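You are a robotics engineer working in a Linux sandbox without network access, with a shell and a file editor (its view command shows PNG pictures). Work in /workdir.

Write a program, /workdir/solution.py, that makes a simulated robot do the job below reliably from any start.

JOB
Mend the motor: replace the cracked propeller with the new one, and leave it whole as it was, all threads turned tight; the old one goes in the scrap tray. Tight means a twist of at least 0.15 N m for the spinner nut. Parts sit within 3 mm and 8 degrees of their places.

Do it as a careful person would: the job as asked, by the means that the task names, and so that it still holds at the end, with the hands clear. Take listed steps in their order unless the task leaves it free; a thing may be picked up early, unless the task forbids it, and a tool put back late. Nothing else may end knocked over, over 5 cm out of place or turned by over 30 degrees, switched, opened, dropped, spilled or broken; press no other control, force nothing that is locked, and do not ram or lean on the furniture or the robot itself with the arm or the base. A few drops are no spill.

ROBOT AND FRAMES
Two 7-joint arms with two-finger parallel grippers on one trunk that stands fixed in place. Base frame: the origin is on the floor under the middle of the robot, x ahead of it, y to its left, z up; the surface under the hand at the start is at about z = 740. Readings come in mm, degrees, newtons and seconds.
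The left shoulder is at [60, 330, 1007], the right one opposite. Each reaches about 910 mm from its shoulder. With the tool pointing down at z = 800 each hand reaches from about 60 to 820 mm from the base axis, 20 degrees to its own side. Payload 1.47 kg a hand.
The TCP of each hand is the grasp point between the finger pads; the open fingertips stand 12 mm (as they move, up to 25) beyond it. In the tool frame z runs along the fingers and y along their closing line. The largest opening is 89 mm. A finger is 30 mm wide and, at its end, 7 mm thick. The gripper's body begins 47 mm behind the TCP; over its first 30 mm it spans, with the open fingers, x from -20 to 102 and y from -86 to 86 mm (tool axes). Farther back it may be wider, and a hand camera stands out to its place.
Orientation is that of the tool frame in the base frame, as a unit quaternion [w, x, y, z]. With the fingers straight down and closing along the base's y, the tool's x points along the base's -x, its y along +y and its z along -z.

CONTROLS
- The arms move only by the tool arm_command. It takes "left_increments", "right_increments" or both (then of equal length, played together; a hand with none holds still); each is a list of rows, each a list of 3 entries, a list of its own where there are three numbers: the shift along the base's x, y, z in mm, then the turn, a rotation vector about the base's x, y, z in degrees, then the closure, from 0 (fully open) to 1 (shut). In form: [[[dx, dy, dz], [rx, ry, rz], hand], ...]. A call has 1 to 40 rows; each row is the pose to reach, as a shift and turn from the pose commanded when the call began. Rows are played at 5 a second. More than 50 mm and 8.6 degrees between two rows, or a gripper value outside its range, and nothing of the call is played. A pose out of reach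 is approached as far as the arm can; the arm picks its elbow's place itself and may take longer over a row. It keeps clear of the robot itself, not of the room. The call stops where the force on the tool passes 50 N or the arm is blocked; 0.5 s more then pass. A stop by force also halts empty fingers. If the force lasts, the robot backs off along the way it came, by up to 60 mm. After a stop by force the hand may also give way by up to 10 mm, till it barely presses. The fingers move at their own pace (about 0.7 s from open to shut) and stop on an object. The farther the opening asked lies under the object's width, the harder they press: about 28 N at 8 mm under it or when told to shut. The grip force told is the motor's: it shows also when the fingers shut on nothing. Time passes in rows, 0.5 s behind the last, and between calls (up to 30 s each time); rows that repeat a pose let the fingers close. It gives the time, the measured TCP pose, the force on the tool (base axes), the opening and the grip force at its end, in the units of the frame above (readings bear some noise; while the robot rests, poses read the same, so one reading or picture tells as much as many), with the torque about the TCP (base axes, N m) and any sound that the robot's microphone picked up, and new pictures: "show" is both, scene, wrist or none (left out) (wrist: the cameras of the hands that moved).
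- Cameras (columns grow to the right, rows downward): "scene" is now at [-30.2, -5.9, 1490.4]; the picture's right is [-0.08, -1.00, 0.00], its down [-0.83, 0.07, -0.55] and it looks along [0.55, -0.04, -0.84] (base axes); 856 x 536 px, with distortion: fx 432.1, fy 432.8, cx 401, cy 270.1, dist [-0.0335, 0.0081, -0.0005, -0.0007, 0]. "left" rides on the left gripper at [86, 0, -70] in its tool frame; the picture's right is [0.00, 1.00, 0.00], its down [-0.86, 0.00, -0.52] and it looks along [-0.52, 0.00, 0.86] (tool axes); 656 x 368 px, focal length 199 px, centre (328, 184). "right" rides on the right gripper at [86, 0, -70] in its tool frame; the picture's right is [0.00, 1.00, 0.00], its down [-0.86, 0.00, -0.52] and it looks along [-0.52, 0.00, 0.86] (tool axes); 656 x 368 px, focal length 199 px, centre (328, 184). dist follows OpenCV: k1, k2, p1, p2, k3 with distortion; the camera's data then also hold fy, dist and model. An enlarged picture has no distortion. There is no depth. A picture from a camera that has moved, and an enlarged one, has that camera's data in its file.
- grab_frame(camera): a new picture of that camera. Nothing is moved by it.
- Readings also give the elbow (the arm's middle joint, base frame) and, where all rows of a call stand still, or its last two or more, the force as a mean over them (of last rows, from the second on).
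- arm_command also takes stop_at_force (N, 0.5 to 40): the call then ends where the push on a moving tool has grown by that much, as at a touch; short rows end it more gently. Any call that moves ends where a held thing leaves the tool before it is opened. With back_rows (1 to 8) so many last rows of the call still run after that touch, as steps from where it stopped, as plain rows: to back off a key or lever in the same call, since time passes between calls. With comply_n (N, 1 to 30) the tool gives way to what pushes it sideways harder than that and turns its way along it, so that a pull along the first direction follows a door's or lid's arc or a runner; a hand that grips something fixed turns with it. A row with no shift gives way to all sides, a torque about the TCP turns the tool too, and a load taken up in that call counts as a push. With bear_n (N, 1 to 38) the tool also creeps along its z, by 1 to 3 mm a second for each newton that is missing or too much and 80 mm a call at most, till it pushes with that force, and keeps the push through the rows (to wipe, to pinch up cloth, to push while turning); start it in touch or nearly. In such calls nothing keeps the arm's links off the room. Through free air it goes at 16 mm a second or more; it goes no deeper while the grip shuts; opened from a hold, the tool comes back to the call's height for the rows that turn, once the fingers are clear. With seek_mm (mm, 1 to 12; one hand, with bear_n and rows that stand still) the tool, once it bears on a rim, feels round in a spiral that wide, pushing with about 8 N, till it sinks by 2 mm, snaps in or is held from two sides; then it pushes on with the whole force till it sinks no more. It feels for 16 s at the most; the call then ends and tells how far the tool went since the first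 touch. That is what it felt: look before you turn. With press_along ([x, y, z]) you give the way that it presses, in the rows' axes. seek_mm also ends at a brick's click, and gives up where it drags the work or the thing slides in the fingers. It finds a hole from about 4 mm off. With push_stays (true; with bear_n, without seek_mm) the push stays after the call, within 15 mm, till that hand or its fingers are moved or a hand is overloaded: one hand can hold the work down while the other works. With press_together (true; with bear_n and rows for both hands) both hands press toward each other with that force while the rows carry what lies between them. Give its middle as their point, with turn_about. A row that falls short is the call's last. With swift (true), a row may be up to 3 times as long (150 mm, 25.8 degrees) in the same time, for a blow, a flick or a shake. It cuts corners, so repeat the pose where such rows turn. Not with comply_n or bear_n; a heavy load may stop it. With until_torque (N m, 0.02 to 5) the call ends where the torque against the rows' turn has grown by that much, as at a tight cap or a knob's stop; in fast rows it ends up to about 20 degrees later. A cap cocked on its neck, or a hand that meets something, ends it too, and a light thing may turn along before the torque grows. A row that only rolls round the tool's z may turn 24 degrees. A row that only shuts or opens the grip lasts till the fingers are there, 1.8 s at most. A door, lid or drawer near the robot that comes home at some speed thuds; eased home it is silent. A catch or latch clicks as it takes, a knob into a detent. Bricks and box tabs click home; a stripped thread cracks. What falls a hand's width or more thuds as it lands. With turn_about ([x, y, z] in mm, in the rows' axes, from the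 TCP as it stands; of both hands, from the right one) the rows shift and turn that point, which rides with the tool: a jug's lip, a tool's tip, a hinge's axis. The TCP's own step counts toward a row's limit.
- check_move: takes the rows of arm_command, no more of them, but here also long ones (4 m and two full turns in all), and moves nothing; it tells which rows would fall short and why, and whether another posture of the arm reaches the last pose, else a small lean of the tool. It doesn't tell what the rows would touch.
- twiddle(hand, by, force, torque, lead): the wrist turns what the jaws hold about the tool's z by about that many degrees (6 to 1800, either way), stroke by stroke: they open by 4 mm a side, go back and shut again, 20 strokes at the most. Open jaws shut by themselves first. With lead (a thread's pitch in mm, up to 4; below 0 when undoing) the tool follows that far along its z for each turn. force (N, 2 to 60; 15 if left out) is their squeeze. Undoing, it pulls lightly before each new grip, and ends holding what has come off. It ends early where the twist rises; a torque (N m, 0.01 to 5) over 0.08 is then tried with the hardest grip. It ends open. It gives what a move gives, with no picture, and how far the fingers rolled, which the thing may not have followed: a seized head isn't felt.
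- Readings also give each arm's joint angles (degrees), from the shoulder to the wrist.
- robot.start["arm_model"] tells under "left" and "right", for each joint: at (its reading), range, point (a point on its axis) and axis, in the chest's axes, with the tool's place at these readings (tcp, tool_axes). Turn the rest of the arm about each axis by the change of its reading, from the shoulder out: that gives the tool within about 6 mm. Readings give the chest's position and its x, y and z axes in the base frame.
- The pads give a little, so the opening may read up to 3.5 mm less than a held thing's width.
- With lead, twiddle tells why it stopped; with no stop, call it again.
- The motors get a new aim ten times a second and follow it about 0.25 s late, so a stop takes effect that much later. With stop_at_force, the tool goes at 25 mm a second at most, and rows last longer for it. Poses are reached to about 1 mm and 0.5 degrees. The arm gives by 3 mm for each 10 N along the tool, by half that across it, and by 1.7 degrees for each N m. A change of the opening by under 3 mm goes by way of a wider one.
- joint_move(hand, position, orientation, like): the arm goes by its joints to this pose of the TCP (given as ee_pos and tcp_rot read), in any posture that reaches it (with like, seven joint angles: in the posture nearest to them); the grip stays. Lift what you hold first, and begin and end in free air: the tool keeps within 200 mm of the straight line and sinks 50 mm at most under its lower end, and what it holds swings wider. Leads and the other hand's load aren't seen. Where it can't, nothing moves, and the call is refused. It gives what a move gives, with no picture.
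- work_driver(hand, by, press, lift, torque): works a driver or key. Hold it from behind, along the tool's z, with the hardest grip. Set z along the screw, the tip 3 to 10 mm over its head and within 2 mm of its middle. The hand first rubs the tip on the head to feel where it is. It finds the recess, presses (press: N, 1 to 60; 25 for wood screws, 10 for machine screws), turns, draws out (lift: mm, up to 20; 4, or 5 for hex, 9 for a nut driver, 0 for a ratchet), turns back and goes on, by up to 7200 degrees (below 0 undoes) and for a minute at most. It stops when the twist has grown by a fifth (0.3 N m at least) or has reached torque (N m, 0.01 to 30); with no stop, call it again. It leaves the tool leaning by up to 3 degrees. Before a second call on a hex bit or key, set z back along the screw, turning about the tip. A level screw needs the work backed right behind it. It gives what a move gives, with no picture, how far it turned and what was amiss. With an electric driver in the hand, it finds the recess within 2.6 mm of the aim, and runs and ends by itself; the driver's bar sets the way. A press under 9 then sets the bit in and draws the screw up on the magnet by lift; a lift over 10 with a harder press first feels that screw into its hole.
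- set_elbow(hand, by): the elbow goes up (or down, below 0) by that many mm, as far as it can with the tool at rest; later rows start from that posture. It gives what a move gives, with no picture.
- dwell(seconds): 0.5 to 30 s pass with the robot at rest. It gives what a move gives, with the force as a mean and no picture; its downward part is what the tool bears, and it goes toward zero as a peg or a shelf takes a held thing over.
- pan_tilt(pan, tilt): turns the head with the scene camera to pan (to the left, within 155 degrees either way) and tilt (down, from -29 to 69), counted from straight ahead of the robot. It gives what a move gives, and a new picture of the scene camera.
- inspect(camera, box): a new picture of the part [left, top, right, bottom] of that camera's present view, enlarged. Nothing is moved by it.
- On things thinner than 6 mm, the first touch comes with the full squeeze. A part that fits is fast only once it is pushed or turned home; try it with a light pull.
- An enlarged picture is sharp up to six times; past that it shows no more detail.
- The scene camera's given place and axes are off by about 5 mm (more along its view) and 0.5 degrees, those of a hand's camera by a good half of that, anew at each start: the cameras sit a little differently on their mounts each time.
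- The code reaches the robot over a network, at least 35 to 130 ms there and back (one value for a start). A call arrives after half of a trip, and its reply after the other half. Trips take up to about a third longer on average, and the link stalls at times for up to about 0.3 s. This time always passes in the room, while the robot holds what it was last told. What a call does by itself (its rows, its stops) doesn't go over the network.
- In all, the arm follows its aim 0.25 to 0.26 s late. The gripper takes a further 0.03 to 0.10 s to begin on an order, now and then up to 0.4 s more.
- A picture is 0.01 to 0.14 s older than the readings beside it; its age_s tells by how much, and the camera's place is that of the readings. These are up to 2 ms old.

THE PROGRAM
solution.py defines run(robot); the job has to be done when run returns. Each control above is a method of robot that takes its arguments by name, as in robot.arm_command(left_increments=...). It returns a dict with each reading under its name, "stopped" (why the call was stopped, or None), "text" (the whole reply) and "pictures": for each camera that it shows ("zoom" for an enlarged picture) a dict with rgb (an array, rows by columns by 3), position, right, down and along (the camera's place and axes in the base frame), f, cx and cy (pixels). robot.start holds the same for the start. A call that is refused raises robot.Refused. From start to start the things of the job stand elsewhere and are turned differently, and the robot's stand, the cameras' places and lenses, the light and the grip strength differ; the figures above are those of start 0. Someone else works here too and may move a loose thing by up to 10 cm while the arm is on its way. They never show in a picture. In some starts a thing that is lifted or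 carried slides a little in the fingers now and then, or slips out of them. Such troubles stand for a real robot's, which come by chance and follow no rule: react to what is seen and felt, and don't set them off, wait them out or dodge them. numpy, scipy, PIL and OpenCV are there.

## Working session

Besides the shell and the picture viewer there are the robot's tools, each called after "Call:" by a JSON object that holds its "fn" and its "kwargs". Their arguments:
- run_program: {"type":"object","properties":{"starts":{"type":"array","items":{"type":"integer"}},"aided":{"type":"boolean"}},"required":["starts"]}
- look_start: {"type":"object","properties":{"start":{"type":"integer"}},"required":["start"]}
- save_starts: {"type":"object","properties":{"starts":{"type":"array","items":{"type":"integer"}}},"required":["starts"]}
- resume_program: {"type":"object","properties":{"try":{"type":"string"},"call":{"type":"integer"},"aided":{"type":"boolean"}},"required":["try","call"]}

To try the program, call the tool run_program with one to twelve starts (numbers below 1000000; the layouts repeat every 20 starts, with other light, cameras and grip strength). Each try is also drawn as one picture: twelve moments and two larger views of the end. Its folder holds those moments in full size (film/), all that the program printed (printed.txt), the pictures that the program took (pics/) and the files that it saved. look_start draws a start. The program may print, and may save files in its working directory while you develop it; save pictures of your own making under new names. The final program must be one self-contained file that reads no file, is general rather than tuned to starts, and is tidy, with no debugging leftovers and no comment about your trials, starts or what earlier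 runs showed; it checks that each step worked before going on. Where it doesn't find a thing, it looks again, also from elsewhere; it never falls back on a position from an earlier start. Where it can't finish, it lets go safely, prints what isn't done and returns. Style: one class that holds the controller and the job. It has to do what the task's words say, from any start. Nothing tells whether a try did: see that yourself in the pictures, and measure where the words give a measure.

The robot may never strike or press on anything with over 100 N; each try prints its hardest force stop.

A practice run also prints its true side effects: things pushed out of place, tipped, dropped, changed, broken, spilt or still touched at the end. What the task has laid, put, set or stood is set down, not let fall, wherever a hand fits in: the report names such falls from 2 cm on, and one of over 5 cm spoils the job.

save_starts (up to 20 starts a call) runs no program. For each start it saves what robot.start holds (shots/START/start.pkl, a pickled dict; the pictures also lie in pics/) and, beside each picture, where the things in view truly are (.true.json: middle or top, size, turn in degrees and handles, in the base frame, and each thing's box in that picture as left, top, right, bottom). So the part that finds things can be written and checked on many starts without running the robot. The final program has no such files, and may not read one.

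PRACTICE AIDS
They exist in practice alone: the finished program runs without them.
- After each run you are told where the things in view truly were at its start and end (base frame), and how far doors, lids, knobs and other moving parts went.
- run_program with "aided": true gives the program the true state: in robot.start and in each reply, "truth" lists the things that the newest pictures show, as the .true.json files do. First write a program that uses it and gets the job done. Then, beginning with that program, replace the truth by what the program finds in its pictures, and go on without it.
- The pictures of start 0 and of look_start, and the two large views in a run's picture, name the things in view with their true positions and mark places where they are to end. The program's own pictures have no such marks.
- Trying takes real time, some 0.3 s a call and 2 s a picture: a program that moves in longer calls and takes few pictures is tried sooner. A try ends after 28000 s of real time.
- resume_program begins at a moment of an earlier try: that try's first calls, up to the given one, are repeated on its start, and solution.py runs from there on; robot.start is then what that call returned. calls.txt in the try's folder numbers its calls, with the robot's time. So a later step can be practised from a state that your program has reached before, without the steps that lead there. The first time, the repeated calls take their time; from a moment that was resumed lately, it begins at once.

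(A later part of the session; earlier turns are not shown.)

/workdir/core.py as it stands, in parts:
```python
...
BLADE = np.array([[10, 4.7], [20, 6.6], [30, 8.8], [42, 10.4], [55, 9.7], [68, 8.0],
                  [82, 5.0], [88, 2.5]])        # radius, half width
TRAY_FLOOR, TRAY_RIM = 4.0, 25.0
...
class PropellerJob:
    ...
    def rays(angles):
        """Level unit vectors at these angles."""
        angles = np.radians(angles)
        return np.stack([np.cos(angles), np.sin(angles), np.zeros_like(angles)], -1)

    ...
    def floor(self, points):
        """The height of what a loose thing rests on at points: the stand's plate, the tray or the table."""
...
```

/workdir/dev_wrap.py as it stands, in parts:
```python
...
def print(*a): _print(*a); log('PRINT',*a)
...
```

```bash
cd /workdir && sed -n 420,830p core.py
```

```text
        return view

    def look(self, camera=None):
        camera = camera or self.hand
        view = self.develop(camera, self.call("grab_frame", camera=camera)["pictures"][camera])
        self.last_view[camera] = view
        return view

    def look_closely(self, points, margin, camera=None):
        """An enlarged picture that holds these points and a margin round them."""
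        camera = camera or self.hand
        view = self.last_view.get(camera) or self.look(camera)
        if camera != "scene":
            turned = self.axes @ view["axes"].T
            view = dict(view, position=self.tcp + turned @ (view["position"] - view["tcp"]),
                        **{name: turned @ view[name] for name in ("right", "down", "along")})
        rim = np.atleast_2d(points)[:, None] + margin * self.rays(np.arange(0, 360, 45))
        pixels = self.project(view, rim).reshape(-1, 2)
        size = np.array(view["rgb"].shape[1::-1])
        box = np.append(np.clip(pixels.min(0), 0, size - 40), np.clip(pixels.max(0), 40, size))
        reply = self.call("inspect", camera=camera, box=[int(edge) for edge in box])
        return self.develop(camera, reply["pictures"]["zoom"])

    def look_for_edges(self, spot, camera=None):
        """An enlarged view of a spot, with its edges as vectors at twice their angle."""
        view = self.look_closely(spot, 45, camera)
        scale = view["f"] / ((spot - view["position"]) @ view["along"])
        light = np.log(view["image"].mean(-1) + 0.05)
        fine = ndimage.gaussian_filter(light, 0.25 * scale) - ndimage.gaussian_filter(light, 0.6 * scale)
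        dy, dx = np.gradient(fine * scale)
        edges = np.dstack([dy * dy - dx * dx, -2 * dx * dy]) / (dx * dx + dy * dy + 0.02 ** 2)[..., None]
        return dict(view, scale=scale, edges=np.float32(edges))

    @staticmethod
    def colours(image):
        """Masks of the colours that the things of the job and their surroundings have."""
        r, g, b = np.moveaxis(image, -1, 0)
        high, low = image.max(-1), image.min(-1)
        warm, hue = r - b > 0.4 * r + 0.04, (g - b) / np.maximum(r - b, 0.01)
        neutral = high - low < 0.16 * high + 0.02
        paper = (r > 1.075 * b) & (r < 1.3 * b) & (g > 0.75)
        return {"orange": warm & (hue > 0.18) & (hue < 0.5), "red": warm & (hue <= 0.18),
                "blue": b > 1.16 * r + 0.03, "grey": neutral & (g > 0.33) & (g < 0.66),
                "paper": paper, "table": neutral & ~paper & (g > 0.66) & (g < 1.35),
                "hidden": high < 0.3}

    # ------------------------------------------------------------------ finding things

    def match(self, view, thing, centre, reach, yaws=range(0, 180, 4), newcomer=False):
        """The pose of a flat thing within reach of a centre, at the centre's z, or None.

        For a newcomer, what had its colour from the first does not count, and a weaker match will do.
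        """
        colour, outline, least = SHAPES[thing]
        step, size = max(1.5, reach / 150), np.linalg.norm(outline[-1]) + 12
        points = self.grid(centre, reach + size, step)
        masks = self.colours(self.sample(view, points))
        inner = (masks[colour] + 0.4 * masks["hidden"]).astype(np.float32)
        if newcomer:
            before = self.colours(self.sample(self.background, points))
            inner *= 1 - 0.5 * ndimage.binary_dilation(before[colour] | before["hidden"], iterations=2)
        outer = inner + ndimage.binary_opening(masks["paper"], iterations=round(5 / step))
        near = np.linalg.norm(points - centre[:3], axis=-1) <= reach
        best = (least - 0.1 * newcomer, None)
        for yaw in yaws:
            x, y, _ = np.abs(np.moveaxis(self.grid(np.zeros(3), size, step) @ self.turn(yaw), -1, 0))
            beyond = np.maximum(x - outline[-1, 0], y - np.interp(x, *outline.T))
            inside, band = np.float32(beyond <= 0), np.float32((beyond > 1) & (beyond < 9))
            score = near * (cv2.filter2D(inner, -1, inside / inside.sum())
                            - cv2.filter2D(outer, -1, band / band.sum()))
            index = np.unravel_index(score.argmax(), score.shape)
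            if score[index] > best[0]:
                best = (score[index], np.append(points[index], yaw))
        return best[1]

    def fit_blades(self, view, pose):
        """The exact pose of the new propeller from the edges of its blades, or None."""
        radii = np.arange(24, 86, 2.0)
        slope = np.gradient(np.interp(radii, *BLADE.T), radii)
        edge = np.vstack([np.c_[radii, np.interp(radii, *BLADE.T)], np.c_[np.full(6, 88), np.linspace(0, 1.5, 6)]])
        normal = np.vstack([np.c_[-slope, np.ones_like(slope)], np.tile([1, 0], (6, 1))])
        normal /= np.linalg.norm(normal, axis=1, keepdims=True)
        edge, normal = self.mirrored(edge), self.mirrored(normal)
        orange = cv2.GaussianBlur(view["image"][..., 1] - view["image"][..., 2], (0, 0), 0.7)
        eye = view["position"]
        for span in (7.0, 4.0, 2.5):
            ticks = np.arange(-span, span + 0.1, 0.25)
            lines = (edge[:, None] + ticks[:, None] * normal[:, None]) @ self.turn(pose[3]).T + pose[:3]
            profiles = ndimage.gaussian_filter1d(self.sample(view, lines, orange), 2, axis=1, mode="nearest")
            fall = np.maximum(-np.gradient(profiles, axis=1), 0)
            clear = fall.sum(1) > 0.08
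            if clear.mean() < 0.5:
                return None
            weights = fall[clear] ** 3
            found = np.einsum("ij,ijk->ik", weights / weights.sum(1, keepdims=True), lines[clear])

            def misfit(trial):
                level = eye + (found - eye) * (trial[2] - eye[2]) / (found[0, 2] - eye[2])
                local = (level - trial[:3]) @ self.turn(trial[3])
                return ((local - edge[clear]) * normal[clear]).sum(1) - trial[4]

            fit = least_squares(misfit, np.append(pose, 0), loss="soft_l1", f_scale=0.3)
            pose = fit.x[:4]
        return pose if np.median(np.abs(fit.fun)) < 0.6 and abs(fit.x[4]) < 1.2 else None

    def fit_edges(self, view, places, step, shapes):
        """The best score and pose among places a step apart and shapes, which map angles to edges.

        Edges are points about a place, and the directions of the edges through them.
        """
        field = cv2.GaussianBlur(view["edges"], (0, 0), (0.15 + 0.55 * step) * view["scale"])
        middle, trials = places.mean(0), []
        for angles, (points, directions) in shapes.items():
            run = self.project(view, middle + points + directions) - self.project(view, middle + points)
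            expected = self.rays(2 * np.degrees(np.arctan2(run[:, 1], run[:, 0])))[:, :2]
            scores = (self.sample(view, places[:, None] + points, field) * expected).sum(-1).mean(-1)
            trials.append((scores.max(), np.append(places[scores.argmax()], angles)))
        return max(trials, key=lambda trial: trial[0])

    def fit_hub(self, pose, camera=None):
        """The exact pose of a propeller that seems to lie so, though it may rest on something, or None."""
        view = self.look_for_edges(pose[:3], camera)
        ring = np.arange(0, 360, 12)
        face = (np.vstack([radius * self.rays(ring) + HUB_HALF_HEIGHT * UP for radius in HUB_FACE]),
                np.tile(self.rays(ring + 90), (2, 1)))
        heights = self.table + HUB_HALF_HEIGHT + np.array([0, 10, 20])
        for reach, step in ((14, 1), (1.5, 0.25)):
            sight = (view["position"] - pose[:3]) / (view["position"][2] - pose[2])
            places = self.grid(pose, reach, step).reshape(-1, 1, 3) + np.outer(heights - pose[2], sight)
            score, pose = self.fit_edges(view, places.reshape(-1, 3), step, {pose[3]: face})
        return pose if score > 0.4 else None

    def grey_detail(self, view, points):
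        """How much fine shading in plain grey a picture shows on a grid of 2 mm."""
        blur = ndimage.gaussian_filter
        image = self.sample(view, points)
        high, low = image.max(-1), image.min(-1)
        plain = np.float32((high > 0.38) & (high - low < 0.25 * high))
        light = np.log(image.mean(-1) + 0.05)
        ground = blur(light * plain, 5) / (blur(plain, 5) + 1e-3)
        detail = np.minimum(np.abs(blur(light, 0.7) - ground), 0.2) * ndimage.minimum_filter(plain, 3)
        return blur(detail, 4) - 0.15 * blur(1 - plain, 3)

    def find_nut(self, view, centre, reach):
        """The pose of the nut within reach of a centre, or None.

        It is as grey as the table, so the centre and each spot of new shading are looked at closely.
        """
        points = self.grid(self.at(centre, 8), reach, 2)
        known = ndimage.maximum_filter(self.grey_detail(self.background, points), 9)
        news = self.grey_detail(view, points) - np.maximum(known, 0)
        peaks = (news == ndimage.maximum_filter(news, 15)) & (news > 0.01)
        peaks[peaks] = self.ground.query(points[peaks, :2])[0] < 15
        merit = news[peaks] - 0.05 * np.linalg.norm(points[peaks] - self.at(centre, 8), axis=1) / reach
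        for spot in [centre, *points[peaks][np.argsort(-merit)[:8]]]:
            pose = self.fit_nut(spot, view["camera"])
            if pose is not None:
                return pose
        return None

    @staticmethod
    def nut_surface(along, toward, height, angle):
        """Points about the nut's middle, and the way out from its axis at each.

        The angle, in radians, counts from the side that faces an eye.
        """
        side = np.cross(along, toward) / np.linalg.norm(np.cross(along, toward))
        outward = np.cos(angle) * np.cross(side, along) + np.sin(angle) * side
        return (height - NUT_HEIGHT / 2) * along + np.interp(height, *NUT_PROFILE.T) * outward, outward

    def nut_edges(self, along, toward):
        """Points about the nut's middle at which an eye sees edges, and the edges' directions."""
        half, facing = np.radians(np.arange(-85, 86, 10)), along @ toward
        # Height, angle, and direction: along the axis, outward, round.
        edges = [(z, angle, 1, 0, 0) for z in (2.5, 5.75, 9) for angle in np.radians(np.arange(-70, 71, 10))]
        edges += [(z, angle, 0, 0, 1) for z in (0, NUT_BAND) for angle in half]
        if facing < 0:
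            edges += [(0, angle + np.pi, 0, 0, 1) for angle in half]
        for z in np.arange(1, 30, 1.5):
            slope = np.diff(np.interp([z - 1, z + 1], *NUT_PROFILE.T))[0] / 2 * (z > NUT_BAND + 1)
            cosine = slope * facing / np.sqrt(1 - facing ** 2)
            if abs(cosine) < 1:
                edges += [(z, way * np.arccos(cosine), 1, slope, 0) for way in (1, -1)]
        z, angle, axial, radial, circular = np.array(edges).T[..., None]
        points, outward = self.nut_surface(along, toward, z, angle)
        return points, axial * along + radial * outward + circular * np.cross(along, outward)

    def shows_nut(self, view, pose):
        """True if a nut in this pose has a shiny dome, and a band whose shading repeats flute by flute."""
        along, toward = self.nut_axis(*pose[3:]), view["position"] - pose[:3]
        angles = np.radians(np.arange(-54, 55))[:, None]
        band, dome = (self.sample(view, pose[:3] + self.nut_surface(along, toward, heights[:, None, None], angles)[0])
                      for heights in (np.arange(2.5, 9.1, 0.5), np.arange(14.0, 27.0)))
        dark, bright = np.percentile(dome.mean(-1), [20, 80])
        if bright < min(0.72, dark + 0.08):
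            return False
        light = np.log(band.mean(-1) + 0.05).mean(0)
        ripple = ndimage.gaussian_filter1d(light, 1.2) - ndimage.gaussian_filter1d(light, 4)
        early, late = ripple[:-FLUTE], ripple[FLUTE:]
        return early @ late > 0.45 * np.linalg.norm(early) * np.linalg.norm(late) + 1e-4

    def fit_nut(self, spot, camera=None):
        """The exact pose of the nut, standing or lying near a spot, from its knurl and outline, or None."""
        view = self.look_for_edges(self.at(spot, 12), camera)

        def best_pose(near, reach, step, headings, tilt):
            middle = self.at(near, LYING_HEIGHT if tilt else NUT_HEIGHT / 2)
            places = self.grid(middle, reach, step).reshape(-1, 3)
            places[:, 2] += self.floor(places)
            toward = (view["position"] - middle) / np.linalg.norm(view["position"] - middle)
            return self.fit_edges(view, places, step, {
                (heading, tilt): self.nut_edges(self.nut_axis(heading, tilt), toward) for heading in headings})

        _, upright = best_pose(spot, 24, 1, [0], 0)
        _, fallen = best_pose(spot, 24, 1, range(0, 360, 12), LYING_TILT)
        fits = [best_pose(upright, 1.5, 0.25, [0], 0),
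                best_pose(fallen, 1.5, 0.25, fallen[3] + np.arange(-9, 10, 3), LYING_TILT)]
        for score, pose in sorted(fits, key=lambda fit: 0.05 * (fit[1][4] > 0) - fit[0]):
            if score > 0.22 and self.shows_nut(view, pose):
                return pose
        return None

    def find_screws(self, view, plate):
        """Pairs of a screw's number and its pixel, for the screws of the plate that show whole."""
        step = 0.3
        points = self.grid(plate, 80, step)
        image = cv2.GaussianBlur(self.sample(view, points), (0, 0), 1)
        blue = self.colours(image)["blue"]
        radius = np.linalg.norm(self.grid(np.zeros(3), 7.5, step), axis=-1)
        ring, core = np.float32((radius > 5.7) & (radius <= 7.5)), np.float32(radius <= 3)
        labels, count = ndimage.label(
            (cv2.filter2D(np.float32(blue), -1, ring / ring.sum()) > 0.9)
            & (cv2.filter2D(np.float32(~blue & (image[..., 0] > 0.55)), -1, core / core.sum()) > 0.75))
        expected = SCREWS @ self.turn(plate[3]).T + plate[:3]
        found = []
        for label in range(1, count + 1):
            head = points[labels == label].mean(0)
            window = np.linalg.norm(points - head, axis=-1) < 10
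            spots, red = points[window], image[window, 0]
            for _ in range(2):
                away = np.linalg.norm(spots - head, axis=-1)
                dark, bright = np.median(red[(away > 6) & (away < 7.5)]), np.median(red[away < 4])
                weights = np.clip(2.5 * (red - dark) / (bright - dark) - 0.5, 0, 1) * (away < 6)
                head = weights @ spots / weights.sum()
            misses = np.linalg.norm(expected - head, axis=1)
            if misses.min() < 20:
                found.append((misses.argmin(), self.project(view, head)))
        return found

    def find(self, view, thing, centre, reach):
        """The pose of a thing on the table within reach of a centre, or None."""
        if thing == "nut":
            return self.find_nut(view, centre, reach)
        height = {"stand": PLATE_TOP, "tray": TRAY_RIM}.get(thing, HUB_HALF_HEIGHT)
        grey = thing == "cracked propeller"             # like a shadow, so its hub has to show too
        pose = self.match(view, thing, self.at(centre, height), reach, newcomer=grey)
        return self.fit_hub(pose, view["camera"]) if grey and pose is not None else pose

    def search_table(self, things):
        """Look for things all over the table, turning the head if need be."""
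        missing = list(things)
        for pan in (None, 0, 25, -25):
            if pan is not None:
                self.call("pan_tilt", pan=pan, tilt=55)
            view = self.look("scene")
            for thing in list(missing):
                pose = self.find(view, thing, TABLE_MIDDLE, 420)
                if pose is not None:
                    self.seen[thing] = pose
                    missing.remove(thing)
            if not missing:
                return
        raise RuntimeError("not found: " + ", ".join(missing))

    def search_again(self, thing):
        """Look for a thing that is not where it was: from higher up, from over the motor, and with the head."""
        self.searches += 1
        for place, turn in ((self.seen[thing], 0), (self.axis, 60), (self.axis, 240), (self.seen[thing], 180)):
            heading = self.side * (turn + 35 * self.searches)
            self.travel(self.within_reach(place[:3]), TRAVEL, self.yaw_along(place, heading, heading), FULL_OPENING)
            pose = self.find(self.look(), thing, place, 200)
            if pose is not None:
                self.seen[thing] = pose
                return
        self.park()
        self.search_table([thing])

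    def sight(self, thing, opening):
        """Bring the hand over a thing on the table, wherever it lies by now; gives its pose and the grip's yaw."""
        for _ in range(6):
            guess = self.seen[thing]
            self.choose_hand(guess)
            yaw = self.grip_for_nut(guess)[0] if thing == "nut" else self.yaw_for_long_thing(guess)
            self.travel(guess, LOOK, yaw, opening)
            view = self.look()
            pose = self.find(view, thing, guess, 130)
            if pose is None:
                if thing == "new propeller" and self.topple_new_propeller(view):
                    continue
                self.search_again(thing)
                pose = self.seen[thing]
                if np.linalg.norm(pose[:2] - guess[:2]) > 10:
                    continue
                if thing == "nut":                              # it is hidden from the side of the grip
                    self.fetch_nut(pose)
                    continue
                self.travel(pose, LOOK, yaw, opening)
            self.seen[thing] = pose
            swing = 0 if thing == "nut" else self.blade_angle(pose[3] - yaw)
            if np.linalg.norm(pose[:2] - guess[:2]) < 15 and abs(swing) < 10:
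                return pose, yaw + swing
        raise RuntimeError("the %s is not found" % thing)

    # ------------------------------------------------------------------ room on the table

    def outline(self, thing, pose):
        """Points all round a thing."""
        if thing == "nut":
            return (pose[:3] + NUT_WIDTH / 2 * self.rays(np.arange(0, 360, 20)))[:, :2]
        corners = SHAPES[thing][1]
        quarter = np.linspace(corners, np.vstack([corners[1:], corners[-1] * [1, 0]]), 24).reshape(-1, 2)
        return (self.mirrored(quarter) @ self.turn(pose[3]).T + pose[:3])[:, :2]

    def outlines(self, but=None):
        """Those of the blades on the motor, the tray and the loose parts, but for one."""
        loose = [thing for thing in ("tray", "new propeller", "nut") if thing in self.seen and thing != but]
        return [self.outline("new propeller", np.append(self.axis, self.blade_yaw)),
                *(self.outline(thing, self.seen[thing]) for thing in loose)]

    def map_clutter(self):
        """Note what stands round the things of the job or is off the table, and where a loose thing can lie."""
        points = self.grid(self.at(self.axis, 0), 400, 2)
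        away = np.linalg.norm(points - self.at(self.axis, 0), axis=-1)
        bare = self.colours(self.sample(self.background, points))["table"]
        labels, _ = ndimage.label(ndimage.binary_opening(ndimage.median_filter(bare, 3), iterations=2))
        free = labels == np.bincount(labels[(labels > 0) & (away < 160)], minlength=1).argmax()
        self.ground = cKDTree(points[ndimage.binary_fill_holes(free | (away < 70))][::3, :2])
        self.clutter = points[~free & (self.floor(points) == 0)][::3, :2]
        for outline, margin in zip(self.outlines(), (65, 30, 20)):
            self.clutter = self.clutter[cKDTree(outline).query(self.clutter)[0] > margin]

    def floor(self, points):
        """The height of what a loose thing rests on at points: the stand's plate, the tray or the table."""
        height = 0.0
        for thing, top in (("stand", PLATE_TOP), ("tray", TRAY_FLOOR)):
            pose, corner = self.seen[thing], SHAPES[thing][1][-1]
            local = np.abs((points[..., :3] - pose[:3]) @ self.turn(pose[3]))[..., :2]
            height = np.where((local < corner).all(-1), top, height)
        return height

    def clearance(self, points, thing):
        """How far points lie from the clutter, the tray's rim and all parts but this thing."""
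        return cKDTree(np.vstack([self.clutter, *self.outlines(but=thing)])).query(points[..., :2])[0]

    def lies_in_tray(self, pose):
        """True if both tips of a propeller are over the tray's floor."""
        return (self.floor(pose[:3] + np.outer(BLADE[-1, 0] * np.array([-1, 1]), self.rays(pose[3]))) == TRAY_FLOOR).all()

    def clears_motor(self, place, yaw):
        """How far the gripper's body keeps from the shaft, up to 20 mm, in a grip at the table."""
        x, y, _ = (self.axis - place[:3]) @ self.tool_axes(yaw, 0)
        return min(max(x - 110, -25 - x, abs(y) - 75), 20)

    def yaw_for_long_thing(self, pose):
        """The yaw for a grip across something on the table, from the end that leaves the hand room."""
        yaws = [self.yaw_along(pose, pose[3], near) for near in (0, 180)]
        return max(yaws, key=lambda yaw: min(self.clears_motor(pose, yaw), 0))

    def grip_for_nut(self, pose):
        """The grip from above that leaves most room: its yaw, and a shift along the fingers' width."""
        lying = len(pose) > 4 and pose[4] > 0
        yaws = [self.yaw_along(pose, line, near) for line in range(0, 180, 10) for near in (0, 180)]
        grips = [(yaw, shift * self.rays(yaw)) for yaw in yaws for shift in (0, -8, 8)]
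        jaws = self.mirrored(np.array([[x, y] for x in (3, 9, 15) for y in range(3, 34, 6)]))
        room = self.clearance(np.array([jaws @ self.turn(yaw).T + shift for yaw, shift in grips]) + pose[:3], "nut")
        liking = [max(self.clears_motor(pose, yaw), -10) / 4 - abs(self.side * yaw - 90) / 60 - 4 * shift.any()
                  + 3 * lying * np.cos(np.radians(2 * (yaw - pose[3]))) for yaw, shift in grips]
        return grips[np.argmax(liking - 60 * np.maximum(8 - room, 0).mean(1))]

    def free_spot(self, direction, span):
        """A place near the motor with room round a line through it, which covers this span along a direction."""
        spots = self.grid(self.axis, 260, 10).reshape(-1, 3)
        ticks = np.linspace(*span, 9)
        lines = spots[:, None] + np.outer(ticks, self.rays(direction))
        room = (self.clearance(lines, self.held) + 0.25 * np.abs(ticks)).min(1)
        away = np.linalg.norm(spots - self.axis, axis=1)
        merit = (np.minimum(room, 60) - 100 * self.floor(spots) - 0.08 * away - np.maximum(100 - away, 0)
                 - 0.3 * np.maximum(spots[:, 0] - self.axis[0], 0)
                 - 0.3 * np.maximum(-self.side * spots[:, 1] - 60, 0)
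                 - np.maximum(330 - self.reach(lines, -self.side).min(1), 0)
                 - np.maximum(np.abs(self.reach(spots, self.side) - 460) - 160, 0))
        return spots[merit.argmax()]

    # ------------------------------------------------------------------ handling

    def set_aside(self, length=0, pitch=0):
        """Set what is held down on a spot of the table that is free over a length along the blades' line.

        A leaning hand leans across the arm's plane, which keeps wrist and forearm off the table.
        An early touch means that something is in the way, unless the thing has slid down in the
        fingers: then they have closed further, or it touches as early at the next spot.
        """
        nut = self.held == "nut"
        half = max(length / 2, 0 if nut else 80)
        expected = self.table + TABLE_GRIP + 5
        for _ in range(3):
            if pitch:
                yaw = self.side * (265 - self.bearing(self.axis))
                spot = self.free_spot(yaw, (0, 110))
            else:
                spot = self.free_spot(self.blade_yaw, (-half, half))
```

```bash
cd /workdir && sed -n 830,1230p core.py
```

```text
                spot = self.free_spot(self.blade_yaw, (-half, half))
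                yaw = self.yaw_along(spot, self.blade_yaw, self.side * 90 if nut else self.yaw)
            self.carry(spot, yaw)
            self.move(self.at(spot, SKIM), yaw, pitch, step=15, hold=1)
            self.lower(TABLE_GRIP - 12, force=3 if nut else 7, step=2)
            if self.tcp[2] < expected + 2 or not self.grips(self.held):
                break
            expected = self.tcp[2]
            self.clutter = np.vstack([self.clutter, spot[:2]])
        self.release()

    def stand_nut_up(self, pose):
        """Take the lying nut slantwise from its tip's side, swing the hand over and set it down on its base.

        False if there is no room for that or the grip fails.
        """
        band = pose[:3] - (NUT_HEIGHT - NUT_BAND) / 2 * self.nut_axis(*pose[3:])
        yaw = self.yaw_along(pose, pose[3], pose[3] + 180)
        room = self.clearance(band + np.outer(np.arange(0, 101, 20), self.rays(pose[3])), "nut").min()
        if np.cos(np.radians(yaw - pose[3])) > 0 or room < 30 or self.floor(band):
            return False
        goal = band + self.tool_axes(yaw, PICK_PITCH) @ [7, 0, -18]
        self.travel(goal, LOOK, yaw, NUT_WIDTH + 16)
        if not self.grasp("nut", goal, yaw, PICK_PITCH):
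            return False
        self.move(self.at(goal, SKIM), yaw, hold=0)
        self.set_aside(pitch=STAND_PITCH)
        return True

    def fetch_nut(self, pose):
        """Take the nut from above in whatever way there is room for, and put it on a free spot."""
        yaw, shift = self.grip_for_nut(pose)
        goal = self.at(pose[:3] - 4 * self.nut_axis(*pose[3:]) + shift, self.floor(pose) + TABLE_GRIP + 1)
        self.travel(goal, LOOK, yaw, NUT_WIDTH + 18)
        if self.grasp("nut", goal, yaw, slack=9):
            self.set_aside(length=200)
        else:
            fingers = goal + np.outer([-28, 28], self.rays(yaw + 90))
            self.clutter = np.vstack([self.clutter, fingers[:, :2]])

    def approach(self, place, yaw, height):
        """Feel down to a height above a place; True if something is in the way."""
        self.move(np.append(place[:2], min(self.aim[0][2], self.table + LOOK - 15)), yaw, hold=0)
        blocked = self.lower(height, force=5, step=5)
        self.move(hold=2)
        return blocked

    def pick_nut(self):
        """Pick the nut up from a free spot where it stands; from anywhere else it is first put on one."""
        for _ in range(6):
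            pose, yaw = self.sight("nut", NUT_WIDTH + 18)
            if pose[4] or self.floor(pose) or self.grip_for_nut(pose)[1].any():
                if not (pose[4] and self.stand_nut_up(pose)):
                    self.fetch_nut(pose)
                continue
            self.approach(pose, yaw, TABLE_GRIP + 50)
            pose = self.fit_nut(pose)
            if pose is not None and not pose[4] and self.grasp("nut", self.at(pose, TABLE_GRIP), yaw):
                return
        raise RuntimeError("the nut could not be picked up")

    def grasp_hub(self, thing, pose, yaw):
        """Grip a propeller on the table by its hub, looking at that on the way down; True if it is held."""
        for gap in (50, 15):
            blocked = self.approach(pose, yaw, pose[2] - self.table + HUB_GRIP + gap)
            pose = self.fit_hub(pose)
            if pose is None or blocked:
                return False
            self.seen[thing] = pose
        height = max(self.floor(pose) + TABLE_GRIP, pose[2] - self.table + HUB_GRIP - 8)
        return self.grasp(thing, self.at(pose, height), yaw)

    def drag(self, pose, goal):
        """Press the shut fingers on a propeller at a place and draw them to a goal."""
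        self.travel(pose, CARRY, self.yaw_for_long_thing(pose), opening=0)
        if self.lower(self.floor(pose) + FINGER_REACH + 6, force=3, step=3):
            self.move(np.append(goal[:2], self.tcp[2]), step=2, hold=0, bear_n=2)
        self.rise(LOOK)

    def topple_new_propeller(self, view):
        """If a view shows the new propeller standing on edge, draw it over by its hub's rim; True if so."""
        pose = self.match(view, "new propeller on edge", self.at(self.tcp, HUB_WIDTH / 2), 130)
        if pose is not None:
            across = self.rays(pose[3] + 90)
            away = np.append(np.sign(across @ (pose[:3] - self.axis)) * across, 0)
            self.seen["new propeller"] = pose
            self.drag(pose + 10 * away, pose + 35 * away)
        return pose is not None

    def roomier_place(self, thing):
        """A place near a propeller at which it would lie more freely."""
        pose = self.seen[thing]
        if self.lies_in_tray(pose):
            return self.seen["tray"]
        places = pose[:3] + 50 * self.rays(np.arange(0, 360, 20))
        lines = places[:, None] + np.outer(np.arange(-80, 81, 20), self.rays(pose[3]))
        room = np.minimum(self.clearance(lines, thing), 60) - 5 * self.floor(lines)
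        return places[room.mean(1).argmax()]

    def pick_propeller(self, thing):
        """Pick a propeller up, sliding it elsewhere when that fails twice at one place; True if it is held."""
        missed = np.full(2, np.inf)
        for _ in range(5):
            pose, yaw = self.sight(thing, HUB_WIDTH + 11)
            if self.grasp_hub(thing, pose, yaw):
                return True
            if np.linalg.norm(pose[:2] - missed) < 25:
                self.drag(self.seen[thing], self.roomier_place(thing))
            missed = pose[:2]
        return False

    def surround_nut(self, height, yaw):
        """Bring the open fingers round the nut on the shaft."""
        self.travel(self.axis, LOOK, yaw, NUT_WIDTH + 16)
        if self.lower(height + NUT_GRIP + 3, force=5, step=4):
            raise RuntimeError("something is in the fingers' way at the nut")
        self.settle(self.at(self.axis, height + NUT_GRIP), yaw)

    def unscrew_nut(self, height):
        """Turn the nut off its thread; ends holding it."""
        yaw = 30 if self.hand == "left" else -200
        self.seen["nut"] = np.append(self.axis, 0)
        self.surround_nut(height, yaw)
        for _ in range(5):
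            stop = self.twiddle(-900, force=25, torque=0.5)
            if self.grips("nut"):
                self.held = "nut"
                return
            if "nothing" in stop:
                break
            self.settle(self.at(self.axis, min(self.tcp[2] - self.table, THREAD_START + NUT_GRIP)), yaw)
        raise RuntimeError("the nut did not come off in the fingers")

    def start_nut(self, yaw):
        """Feel the nut, just gripped on the table, on to the shaft's end; the fingers stay shut on it."""
        start = THREAD_START + self.tcp[2] - self.table
        self.carry(self.axis, yaw)
        if not self.grips("nut") or self.lower(start + 9, step=3):
            raise RuntimeError("the nut has slid in the fingers")
        for _ in range(2):
            self.settle(self.at(self.axis, start + 9), yaw)
            self.lower(start - 6, step=1)
            self.move(bear_n=8, seek_mm=4)
            if self.tcp[2] < self.table + start + 3:
                self.seen["nut"], self.held = np.append(self.axis, 0), None
                return
            self.rise(start + 9, step=5)
        raise RuntimeError("the nut does not go on the shaft")

    def tighten_nut(self, yaw):
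        """Turn the nut home; True once the wrist has felt it come tight."""
        for torque in (TIGHT, TIGHT, TIGHT, JUST_TIGHT):
            if "torque asked" in self.twiddle(1080, force=20, torque=torque):
                return True
            self.settle(self.at(self.axis, max(self.tcp[2] - self.table, NUT_SEAT + NUT_GRIP)), yaw)
        return False

    def thread_new_propeller(self):
        """Take the new propeller from the table and slide it down the shaft."""
        thing = "new propeller"
        if not self.pick_propeller(thing):
            raise RuntimeError("the new propeller could not be picked up")
        yaw = self.yaw_along(self.axis, self.blade_yaw, self.yaw)
        home = HUB_SEAT + HUB_GRIP
        hover = SHAFT_TOP + HUB_HALF_HEIGHT + HUB_GRIP + 6
        self.carry(self.axis, yaw)
        self.move(self.at(self.axis, hover), yaw)
        for _ in range(3):
            for _ in range(4):
                hub = self.tcp - HUB_GRIP * UP
                view = self.look_closely(hub + np.outer([-88, 88], self.rays(self.yaw)), 25)
                pose = self.match(view, thing, hub, 12, self.yaw + np.arange(-16, 17, 2))
                pose = None if pose is None else self.fit_blades(view, pose)
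                if pose is None or abs(hub[2] - pose[2]) > 7:
                    raise RuntimeError("the new propeller sits askew in the fingers")
                miss, twist = self.axis[:2] - pose[:2], self.blade_angle(self.blade_yaw - pose[3])
                if np.linalg.norm(miss) < 0.6 and abs(twist) < 1.5:
                    break
                self.move(self.at(self.aim[0][:2] + miss, hover), self.yaw + twist)
            self.lower(home - 8)
            if self.tcp[2] > self.table + home + 1.2:
                self.move(bear_n=9, seek_mm=4)
            if self.tcp[2] < self.table + home + 8:
                self.release()
                return
            self.move(self.at(self.aim[0], hover), step=8)
        raise RuntimeError("the new propeller does not go on the shaft")

    def look_at_shaft(self, thing):
        """A view from above the shaft, and the pose of this propeller if it is on it."""
        self.travel(self.axis, LOOK, self.yaw_along(self.axis, self.blade_yaw), HUB_WIDTH + 14)
        view = self.look()
        return view, self.match(view, thing, self.at(self.axis, HUB_SEAT), 8)

    def new_propeller_error(self):
        """How far the new propeller stands above its seat and is turned, or None if it is not on the shaft."""
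        view, pose = self.look_at_shaft("new propeller")
        pose = None if pose is None else self.fit_blades(view, pose)
        if pose is None or np.linalg.norm(pose[:2] - self.axis[:2]) > 3:
            return None
        return pose[2] - self.table - HUB_SEAT, self.blade_angle(pose[3] - self.blade_yaw)

    # ------------------------------------------------------------------ the steps

    def survey(self):
        """Clear the view, find the things and take the hand that reaches them best."""
        for hand in ("left", "right"):
            self.use(hand)
            self.park()
        self.search_table(["stand", "tray", "new propeller"])
        self.background = self.last_view["scene"]
        places = np.array(list(self.seen.values()))
        self.use("left" if self.reach(places, 1).max() < self.reach(places, -1).max() else "right")

    def view_stand(self):
        """The stand's rough pose, and enlarged views of it from several sides."""
        self.travel(self.seen["stand"], TRAVEL, self.side * 90, FULL_OPENING)
        first = self.look()
        plate = self.find(first, "stand", self.seen["stand"], 60)
        if plate is None:
            self.park()
            self.search_table(["stand"])
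            raise RuntimeError("the hand's camera did not see the stand")
        lens, ahead = first["axes"].T @ (first["position"] - first["tcp"]), first["axes"].T @ first["along"]
        views = []
        for yaw, pitch, distance, aside in STAND_VIEWS:
            sight = Rotation.from_euler("y", aside, degrees=True).apply(ahead)
            place = plate[:3] - self.tool_axes(self.side * yaw, pitch) @ (distance * sight + lens)
            place[2] = max(place[2], self.table + 135)
            self.move(self.within_reach(place), self.side * yaw, pitch, hold=3)
            views.append(self.look_closely(SCREWS @ self.turn(plate[3]).T + plate[:3], 30))
        self.move(self.at(plate, TRAVEL), self.yaw, hold=0)
        return plate, views

    def locate_motor(self):
        """Find the shaft, and with it the hand camera's true place, from the plate's screws."""
        self.mount, self.shift[self.hand], self.calibrated = np.zeros(6), np.zeros(3), None
        plate, views = self.view_stand()
        sightings = [(view, *screw) for view in views for screw in self.find_screws(view, plate)]
        if len(sightings) < 12:
            raise RuntimeError("too few of the stand's screws are seen")

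        def misfit(trial):
            screws = SCREWS @ self.turn(trial[9]).T + trial[6:9]
            return np.concatenate([(self.project(self.remount(view, trial[:6]), screws[number]) - pixel)
                                   * 2500 / view["f"] for view, number, pixel in sightings]
                                  + [trial[:3] / 4, trial[3:6] / 0.4])

        fit = least_squares(misfit, np.append(np.zeros(6), plate), loss="soft_l1")
        if np.median(np.abs(fit.fun)) > 3:
            raise RuntimeError("the views of the stand do not agree")
        self.mount, plate = fit.x[:6], fit.x[6:]
        ends = [plate[:3] + way * SHAFT_OFFSET * self.rays(plate[3]) for way in (1, -1)]
        bell = BELL_RADIUS * self.rays(np.arange(0, 360, 5)[None]) + (BELL_TOP - PLATE_TOP) * UP
        shaft = max(ends, key=lambda end: sum(
            self.colours(self.sample(self.remount(view, self.mount), end + bell))["red"].sum() for view in views))
        # The camera rides on the tool, so what its given places do not turn with the tool is an error of theirs.
        rows = [np.c_[view["axes"], np.eye(3)] for view in views] + [np.c_[np.zeros((3, 3)), np.eye(3) / 4]]
        gaps = [view["position"] - view["tcp"] for view in views] + [np.zeros(3)]
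        self.shift[self.hand] = np.linalg.lstsq(np.vstack(rows), np.concatenate(gaps), rcond=None)[0][3:]
        self.axis, self.blade_yaw = shaft - self.shift[self.hand], plate[3]
        if self.clutter is None:
            self.table = self.axis[2] - PLATE_TOP
            error = (self.seen["stand"][:3] - plate[:3]) * [1, 1, 0]
            self.shift["scene"] += error
            self.background["position"] -= error
            for pose in self.seen.values():
                pose[:3] -= error
            self.map_clutter()
        self.calibrated = self.hand

    def remove_nut(self):
        self.choose_hand()
        height = self.feel_nut()
        if "nut" not in self.seen:
            if height is None or abs(height - NUT_SEAT) > 2.5:
                self.calibrated = self.clutter = None
                raise RuntimeError("the nut is not felt where it is seen")
            self.table, height = self.table + height - NUT_SEAT, NUT_SEAT
        if height is None:
            self.pick_nut()
        else:
            self.unscrew_nut(height)
        self.set_aside()

    def scrap_old_propeller(self):
        thing = "cracked propeller"
        self.choose_hand(self.seen["tray"])
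        _, pose = self.look_at_shaft(thing)
        if pose is not None:
            yaw = self.yaw_along(self.axis, pose[3], self.yaw)
            if not self.grasp(thing, self.at(self.axis, HUB_SEAT + HUB_GRIP), yaw):
                raise RuntimeError("the cracked propeller is not gripped")
        elif thing not in self.seen:
            raise RuntimeError("the cracked propeller is not seen on the shaft")
        elif not self.pick_propeller(thing):
            if not self.lies_in_tray(self.seen[thing]):
                raise RuntimeError("the cracked propeller could not be picked up")
            print("The cracked propeller fell into the tray, and lies where the fingers do not get at it.")
            return
        for _ in range(4):
            guess = self.seen["tray"]
            self.carry(guess, self.yaw_along(guess, guess[3]))
            tray = self.find(self.look(), "tray", guess, 130)
            if tray is None:
                self.set_aside()
                self.park()
                self.search_table(["tray"])
                raise RuntimeError("the tray was not where it had been")
            self.seen["tray"] = tray
            if np.linalg.norm(tray[:2] - guess[:2]) < 10 and abs(self.blade_angle(tray[3] - guess[3])) < 9:
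                break
        rest = TRAY_FLOOR + TABLE_GRIP
        self.move(self.at(self.aim[0], TRAY_RIM + rest + 5), step=18, hold=1)
        self.lower(rest - 12, force=7)
        if self.tcp[2] > self.table + rest + 10:
            raise RuntimeError("the cracked propeller does not reach the tray's floor")
        self.release()
        self.move(hold=2)
        view = self.look()
        tray = self.find(view, "tray", tray, 130)
        if tray is None or self.match(view, thing, self.at(tray, TRAY_FLOOR + HUB_HALF_HEIGHT), 28) is None:
            raise RuntimeError("the cracked propeller is not seen in the tray")

    def fit_new_propeller(self):
        self.choose_hand(self.seen["new propeller"])
        for _ in range(5):
            error = self.new_propeller_error()
            if error is None:
                self.thread_new_propeller()
                continue
            lift, twist = error
            if lift < 2 and abs(twist) < 3:
                return
            yaw = self.yaw_along(self.axis, self.blade_yaw + twist, self.yaw)
            if self.grasp("new propeller", self.at(self.axis, HUB_SEAT + max(lift, 0) + HUB_GRIP), yaw):
                self.move(self.aim[0], yaw - twist)
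                self.move(bear_n=6)
                self.release()
        raise RuntimeError("the new propeller does not sit straight")

    def refit_nut(self):
        self.choose_hand()
        height = self.feel_nut()
        if height is None:
            self.fit_new_propeller()
            self.pick_nut()
        yaw = 200 if self.hand == "left" else -40
        if height is None:
            self.start_nut(yaw)
        else:
            self.surround_nut(height, yaw)
        tight = self.tighten_nut(yaw)
        self.move(opening=NUT_WIDTH + 14)
        height, error = self.feel_nut(), self.new_propeller_error()
        if not tight or height is None or height > NUT_SEAT + 0.8:
            fault = "the nut did not come home tight"
        elif error is None or abs(error[1]) > 6:
            fault = "the new propeller has turned"
        else:
            return
        self.remove_nut()
        raise RuntimeError(fault)

    # ------------------------------------------------------------------ the job

    def clear_hand(self):
        """After a setback: set down what is held, open the fingers and withdraw."""
        try:
            if self.held:
                self.set_aside()
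            self.move(opening=min(FULL_OPENING, max(self.opening + 10, 40)), hold=3)
            self.park()
        except (RuntimeError, self.robot.Refused) as trouble:
            print("While letting go:", trouble)

    def attempt(self, step):
        for _ in range(8):
            try:
                step()
                return True
            except (RuntimeError, self.robot.Refused) as trouble:
                print("Setback:", trouble)
                self.clear_hand()
        return False

    def run(self):
        steps = [("finding the things", self.survey),
                 ("locating the motor", self.locate_motor),
                 ("taking the nut off", self.remove_nut),
                 ("scrapping the cracked propeller", self.scrap_old_propeller),
                 ("fitting the new propeller", self.fit_new_propeller),
                 ("screwing the nut on tight", self.refit_nut)]
        while steps and self.attempt(steps[0][1]):
            steps.pop(0)
        self.attempt(self.park)
        print("Not done: " + "; ".join(name for name, _ in steps) if steps else "The motor is mended.")


def run(robot):
    PropellerJob(robot).run()
```

```bash
cd /workdir && awk 'length>118 {print FILENAME": "FNR": "length}' core.py; python3 -m pyflakes core.py 2>&1 | head; python3 - <<'E'
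import re,ast
s=open('core.py').read()
t=ast.parse(s)
names=[]
for n in t.body:
    if isinstance(n,ast.Assign):
        for tg in n.targets:
            for e in ast.walk(tg):
                if isinstance(e,ast.Name): names.append(e.id)
for n in names:
    c=len(re.findall(r'\b'+n+r'\b',s))
    if c<2: print('unused',n)
for n in ast.walk(t):
    if isinstance(n,ast.FunctionDef):
        c=len(re.findall(r'\b'+n.name+r'\b',s))
        if c<2: print('unused fn',n.name)
E
ls runs | tail -30; cat dev_wrap.py | head -120; cat ev.sh short.sh
```

```text
core.py: 776: 122
python3.13: No module named pyflakes
unused fn __init__
029_start279
029_start280
029_start281
030_start272
031_start281
031_start282
031_start283
031_start284
031_start285
031_start286
032_start281
032_start282
032_start284
032_start286
033_start281
033_start301
033_start321
034_start281
034_start321
034_start341
035_start287
035_start288
035_start289
035_start290
035_start291
035_start292
035_start293
035_start294
035_start295
035_start296


import pickle, time
LOG=open('log.txt','w')
np.set_printoptions(suppress=True,linewidth=200,precision=2)
def log(*a): _print(*a,file=LOG,flush=True)
_print=print
def print(*a): _print(*a); log('PRINT',*a)
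NAMES={'nut':'spinner nut','tray':'scrap tray','stand':'spinner nut'}
class Dev(PropellerJob):
    n=0; k=0; truth={}; tag=''
    def call(s,control,**a):
        s.k+=1
        try: r=super().call(control,**a)
        except s.robot.Refused as e: log('REFUSED',control,e); raise
        for o in r.get('truth') or []: s.truth[o['name']]=o
        if control in('grab_frame','inspect'): return r
        h=s.hand; y,t=s.attitude(s.axes)
        ex=[l[:420] for l in r['text'].split('\n') if l and not l.startswith(('left_','right_','t:','chest','head pan','truth')) and 'joints allow' not in l]
        log('#%d'%s.k,control if control!='arm_command' else 'mv',{k:v for k,v in a.items() if 'incr' not in k and k not in('hand','position','orientation','like')} or '',h[0],r.get('t'),s.tcp,'y%.1f'%y,t[:2].round(1),'F',r.get(h+'_wrist_force'),'Tz',r.get(h+'_torque',[0]*3)[2],'o',s.opening,r.get(h+'_gripper_force'),'j7',s.state[h+'_joint angles'][6],ex or '')
        return r
    def develop(s,cam,p):
        s.n+=1; q=dict(p); q['png']=cv2.imencode('.png',q.pop('rgb')[:,:,::-1])[1]
        q.update(truth={o['name']:o for o in s.state.get('truth') or []},hand=s.hand,cam=cam,tcp=s.tcp,R=s.axes,mount=s.mount,shift=s.shift[cam].copy(),white=None if cam not in s.white else s.white[cam].copy(),opening=s.opening)
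        pickle.dump(q,open('d%03d_%s.pkl'%(s.n,s.tag+('_scene' if cam=='scene' else '')),'wb'))
        log('  pic',s.n,cam,p['rgb'].shape[:2],p['f'])
        return super().develop(cam,p)
    def cmp(s,what,thing,q):
        t=s.truth.get(NAMES.get(thing,thing))
        log('  SEE',what,thing,q,'%.2f'%getattr(s,'score',0),'' if t is None else ('truth',t['centre'],t['yaw'],t['tilt']),'' if t is None or q is None else 'ERR %s %.1f'%((q[:3]-t['centre']).round(1),s.blade_angle(q[3]-t['yaw']))); return q
    def match(s,v,thing,*a,**k): return s.cmp('match',thing,super().match(v,thing,*a,**k))
    def fit_blades(s,v,p): q=s.cmp('fit','new propeller',super().fit_blades(v,p)); log('     q',np.array(getattr(s,'fit',0))); return q
    def fit_nut(s,*a): q=super().fit_nut(*a); return s.cmp('fit(%s lie %.2f kn %s at %s)'%(''.join(x[0] for x in a[1:]),s.other,s.kn,np.round(a[0][:2])),'nut',q)
    def fit_hub(s,*a): q=super().fit_hub(*a); return s.cmp('hub','cracked propeller' if 'scrap' in s.tag else 'new propeller',q)
    def attempt(s,step):
        s.tag=step.__name__; log('STEP',s.tag); ok=super().attempt(step)
        return ok
    def locate_motor(s):
        super().locate_motor(); log('AXIS',s.hand,s.axis,s.blade_yaw,s.table,s.mount,s.shift[s.hand],s.shift['scene'])
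def run(robot):
    j=Dev(robot); j.run(); j.call('grab_frame',camera='scene')
    log('END',[(n,t['centre'],t['yaw'],t['tilt']) for n,t in j.truth.items() if n in('spinner nut','new propeller','cracked propeller','scrap tray')])
#!/bin/bash
grep -E "DROP|PRINT|SEE fit\(|AXIS|joint_move|pan_tilt${2:+|$2}" runs/$1/log.txt | sed -E "s/  SEE //; s/'truth', //; s/ +/ /g; s/\.0([],])/\1/g; s/ F .* o / o /" | cut -c1-${3:-150}
#!/bin/bash
grep -v " pic " | sed -E "s/ +/ /g; s/'truth', //; s/\.0([],])/\1/g; s/stopped in row ([0-9]+) \((right|left) hand\): the force on the tool changed by as much as was asked.*/FORCE/; s/ Tz [-0-9.]+//; s/ j7 [-0-9.]+//; s/'stop_at_force'/sf/" | cut -c1-${1:-170}
```

```bash
cd /workdir && python3 - <<'E'
s=open('core.py').read()
old="""        return (self.floor(pose[:3] + np.outer(BLADE[-1, 0] * np.array([-1, 1]), self.rays(pose[3]))) == TRAY_FLOOR).all()
"""
new="""        tips = pose[:3] + BLADE[-1, 0] * np.outer([-1, 1], self.rays(pose[3]))
        return (self.floor(tips) == TRAY_FLOOR).all()
"""
assert old in s
s=s.replace(old,new)
open('core.py','w').write(s)
E
./ev.sh 035_start288 "STEP|END" 200 | head -40; echo ----; ./ev.sh 035_start294 "STEP|END" 200 | grep -v "fit(" | head -70
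```

```text
STEP survey
#2 joint_move l 3.7 [ 329.4 580.7 1110. ] y129.8 [-0.1 0.2] o 88.8 0.0 j7 -92.5 
#4 joint_move r 8.3 [ 330.2 -579.6 1110.3] y-130.1 [0. 0.] o 88.9 0.1 j7 -92.0 
STEP locate_motor
AXIS left [464.92 30.06 747.69] 90.02602625467252 739.4933362640694 [ 4.41 -1.84 -0.9 0.02 0.19 0.25] [-0.66 0.74 0.98] [-12.66 -7.21 0. ]
STEP remove_nut
STEP scrap_old_propeller
STEP fit_new_propeller
STEP refit_nut
fit(l lie 0.21 kn [0.89] at [366. 30.]) nut [366.25 30.45 755.3 0. 0. ] 0.35 ([366, 30, 755], 156, 0) ERR [0.2 0.4 0.3] 24.0
fit( lie 0.33 kn [0.78] at [366. 30.]) nut [365.5 29.45 755.3 0. 0. ] 0.42 ([366, 30, 755], 156, 0) ERR [-0.5 -0.6 0.3] 24.0
DROP slide 4.0
DROP nut [424.8 29. 864.1] axis [465. 30.]
PRINT Setback: the nut slipped out of the fingers
#131 joint_move l 398.4 [ 330. 579.7 1109.6] y129.9 [-0.2 0.2] o 39.6 0.0 j7 -92.3 
fit(l lie 0.20 kn [] at [425. 29.]) nut None 0.07 ([385, -220, 12], -151, 106) 
fit(l lie 0.37 kn [0.08] at [555. 9.]) nut None 0.39 ([385, -220, 12], -151, 106) 
fit(l lie 0.25 kn [] at [417. 45.]) nut None 0.00 ([385, -220, 12], -151, 106) 
fit(l lie 0.30 kn [-0.13] at [469. 103.]) nut None 0.13 ([385, -220, 12], -151, 106) 
fit(l lie 0.16 kn [] at [433. -79.]) nut None 0.03 ([385, -220, 12], -151, 106) 
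fit(l lie 0.37 kn [] at [555. 93.]) nut None 0.37 ([385, -220, 12], -151, 106) 
fit(l lie 0.17 kn [] at [367. -79.]) nut None 0.02 ([385, -220, 12], -151, 106) 
fit(l lie 0.16 kn [] at [481. -79.]) nut None 0.06 ([385, -220, 12], -151, 106) 
fit(l lie 0.36 kn [] at [555. -39.]) nut None 0.37 ([385, -220, 12], -151, 106) 
fit(l lie 0.22 kn [-0.07] at [425. 29.]) nut None 0.10 ([385, -220, 12], -151, 106) 
fit(l lie 0.25 kn [0.04, -0.28] at [ 389. -137.]) nut None 0.30 ([385, -220, 12], -151, 106) 
fit(l lie 0.16 kn [] at [235. 133.]) nut None 0.09 ([385, -220, 12], -151, 106) 
fit(l lie 0.17 kn [] at [237. 61.]) nut None 0.07 ([385, -220, 12], -151, 106) 
fit(l lie 0.13 kn [] at [367. -81.]) nut None 0.02 ([385, -220, 12], -151, 106) 
fit(l lie 0.14 kn [] at [445. -81.]) nut None 0.03 ([385, -220, 12], -151, 106) 
fit(l lie 0.17 kn [] at [473. -81.]) nut None 0.05 ([385, -220, 12], -151, 106) 
fit(l lie 0.21 kn [] at [529. -83.]) nut None 0.18 ([385, -220, 12], -151, 106) 
fit(l lie 0.22 kn [-0.07] at [625. 103.]) nut None 0.02 ([385, -220, 12], -151, 106) 
fit(l lie 0.34 kn [-0.12, 0.31] at [465. 30.]) nut None 0.44 ([385, -220, 12], -151, 106) 
fit(l lie 0.18 kn [-0.2] at [525. -6.]) nut None 0.28 ([385, -220, 12], -151, 106) 
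fit(l lie 0.12 kn [] at [471. -82.]) nut None 0.12 ([385, -220, 12], -151, 106) 
fit(l lie 0.17 kn [] at [527. -84.]) nut None 0.20 ([385, -220, 12], -151, 106) 
fit(l lie 0.15 kn [] at [367. -82.]) nut None 0.13 ([385, -220, 12], -151, 106) 
fit(l lie 0.19 kn [] at [561. -94.]) nut None 0.21 ([385, -220, 12], -151, 106) 
fit(l lie 0.22 kn [-0.54] at [611. 102.]) nut None 0.03 ([385, -220, 12], -151, 106) 
----
STEP survey
#2 joint_move l 4.2 [ 329.8 579.7 1110.3] y129.8 [-0.2 0.1] o 88.7 0.1 j7 -92.4 
#4 joint_move r 8.2 [ 330.3 -580.5 1110.3] y-130.1 [0. 0.1] o 88.6 0.0 j7 -92.2 
STEP locate_motor
AXIS right [515.05 -69.72 748.23] 89.98796904997248 740.0269958732559 [-0.96 3.38 -0.32 0.12 0.14 0.28] [-0.8 0.19 -0.53] [ -9.44 -10.48 0. ]
STEP remove_nut
DROP nut [ 467.2 -106.7 862.4] axis [515. -70.]
PRINT Setback: the nut slipped out of the fingers
#52 joint_move r 245.1 [ 329.3 -580.7 1109.4] y-130.1 [ 0.1 -0. ] o 39.7 0.2 j7 -92.3 
PRINT Setback: the nut slipped out of the fingers
#83 joint_move r 301.3 [ 330.7 -579.9 1109.7] y-129.8 [ 0.1 -0. ] o 40.2 0.2 j7 -92.3 
DROP nut [454.4 40.4 792.8] axis [515. -70.]
PRINT Setback: the nut slipped out of the fingers
#111 joint_move r 355.4 [ 331.8 -579.5 1109.5] y-130.1 [-0.1 0. ] o 40.0 0.2 j7 -91.8 
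PRINT Setback: the nut slipped out of the fingers
#144 joint_move r 418.5 [ 329.9 -579.8 1110. ] y-130.2 [-0. -0.1] o 39.7 0.1 j7 -91.9 
PRINT Setback: the nut slipped out of the fingers
#207 joint_move r 540.2 [ 329.7 -580.1 1110.5] y-129.9 [0.1 0.2] o 40.1 0.0 j7 -92.4 
STEP scrap_old_propeller
STEP fit_new_propeller
STEP refit_nut
DROP slide 15.0
PRINT Setback: the nut slipped out of the fingers
#327 joint_move r 747.0 [ 330.1 -580.2 1109.8] y-130.2 [-0.1 0.2] o 39.8 0.0 j7 -92.1 
STEP park
#443 joint_move r 1103.8 [ 330.1 -579.9 1109.8] y-129.9 [ 0.1 -0. ] o 34.0 0.0 j7 -92.4 
PRINT The motor is mended.
END [('new propeller', [515, -69, 800], 89, 0), ('spinner nut', [515, -70, 822], 163, 0), ('cracked propeller', [481, -242, 750], 179, 0), ('scrap tray', [485, -245, 752], -90, 0)]
```

```bash
cd /workdir && cp core.py tmp/core_v7.py && cp core.py solution.py && python3 -c "import solution" && md5sum solution.py
```

```text
4d15e1c484ca38de30d12ae681d5b619  solution.py
```

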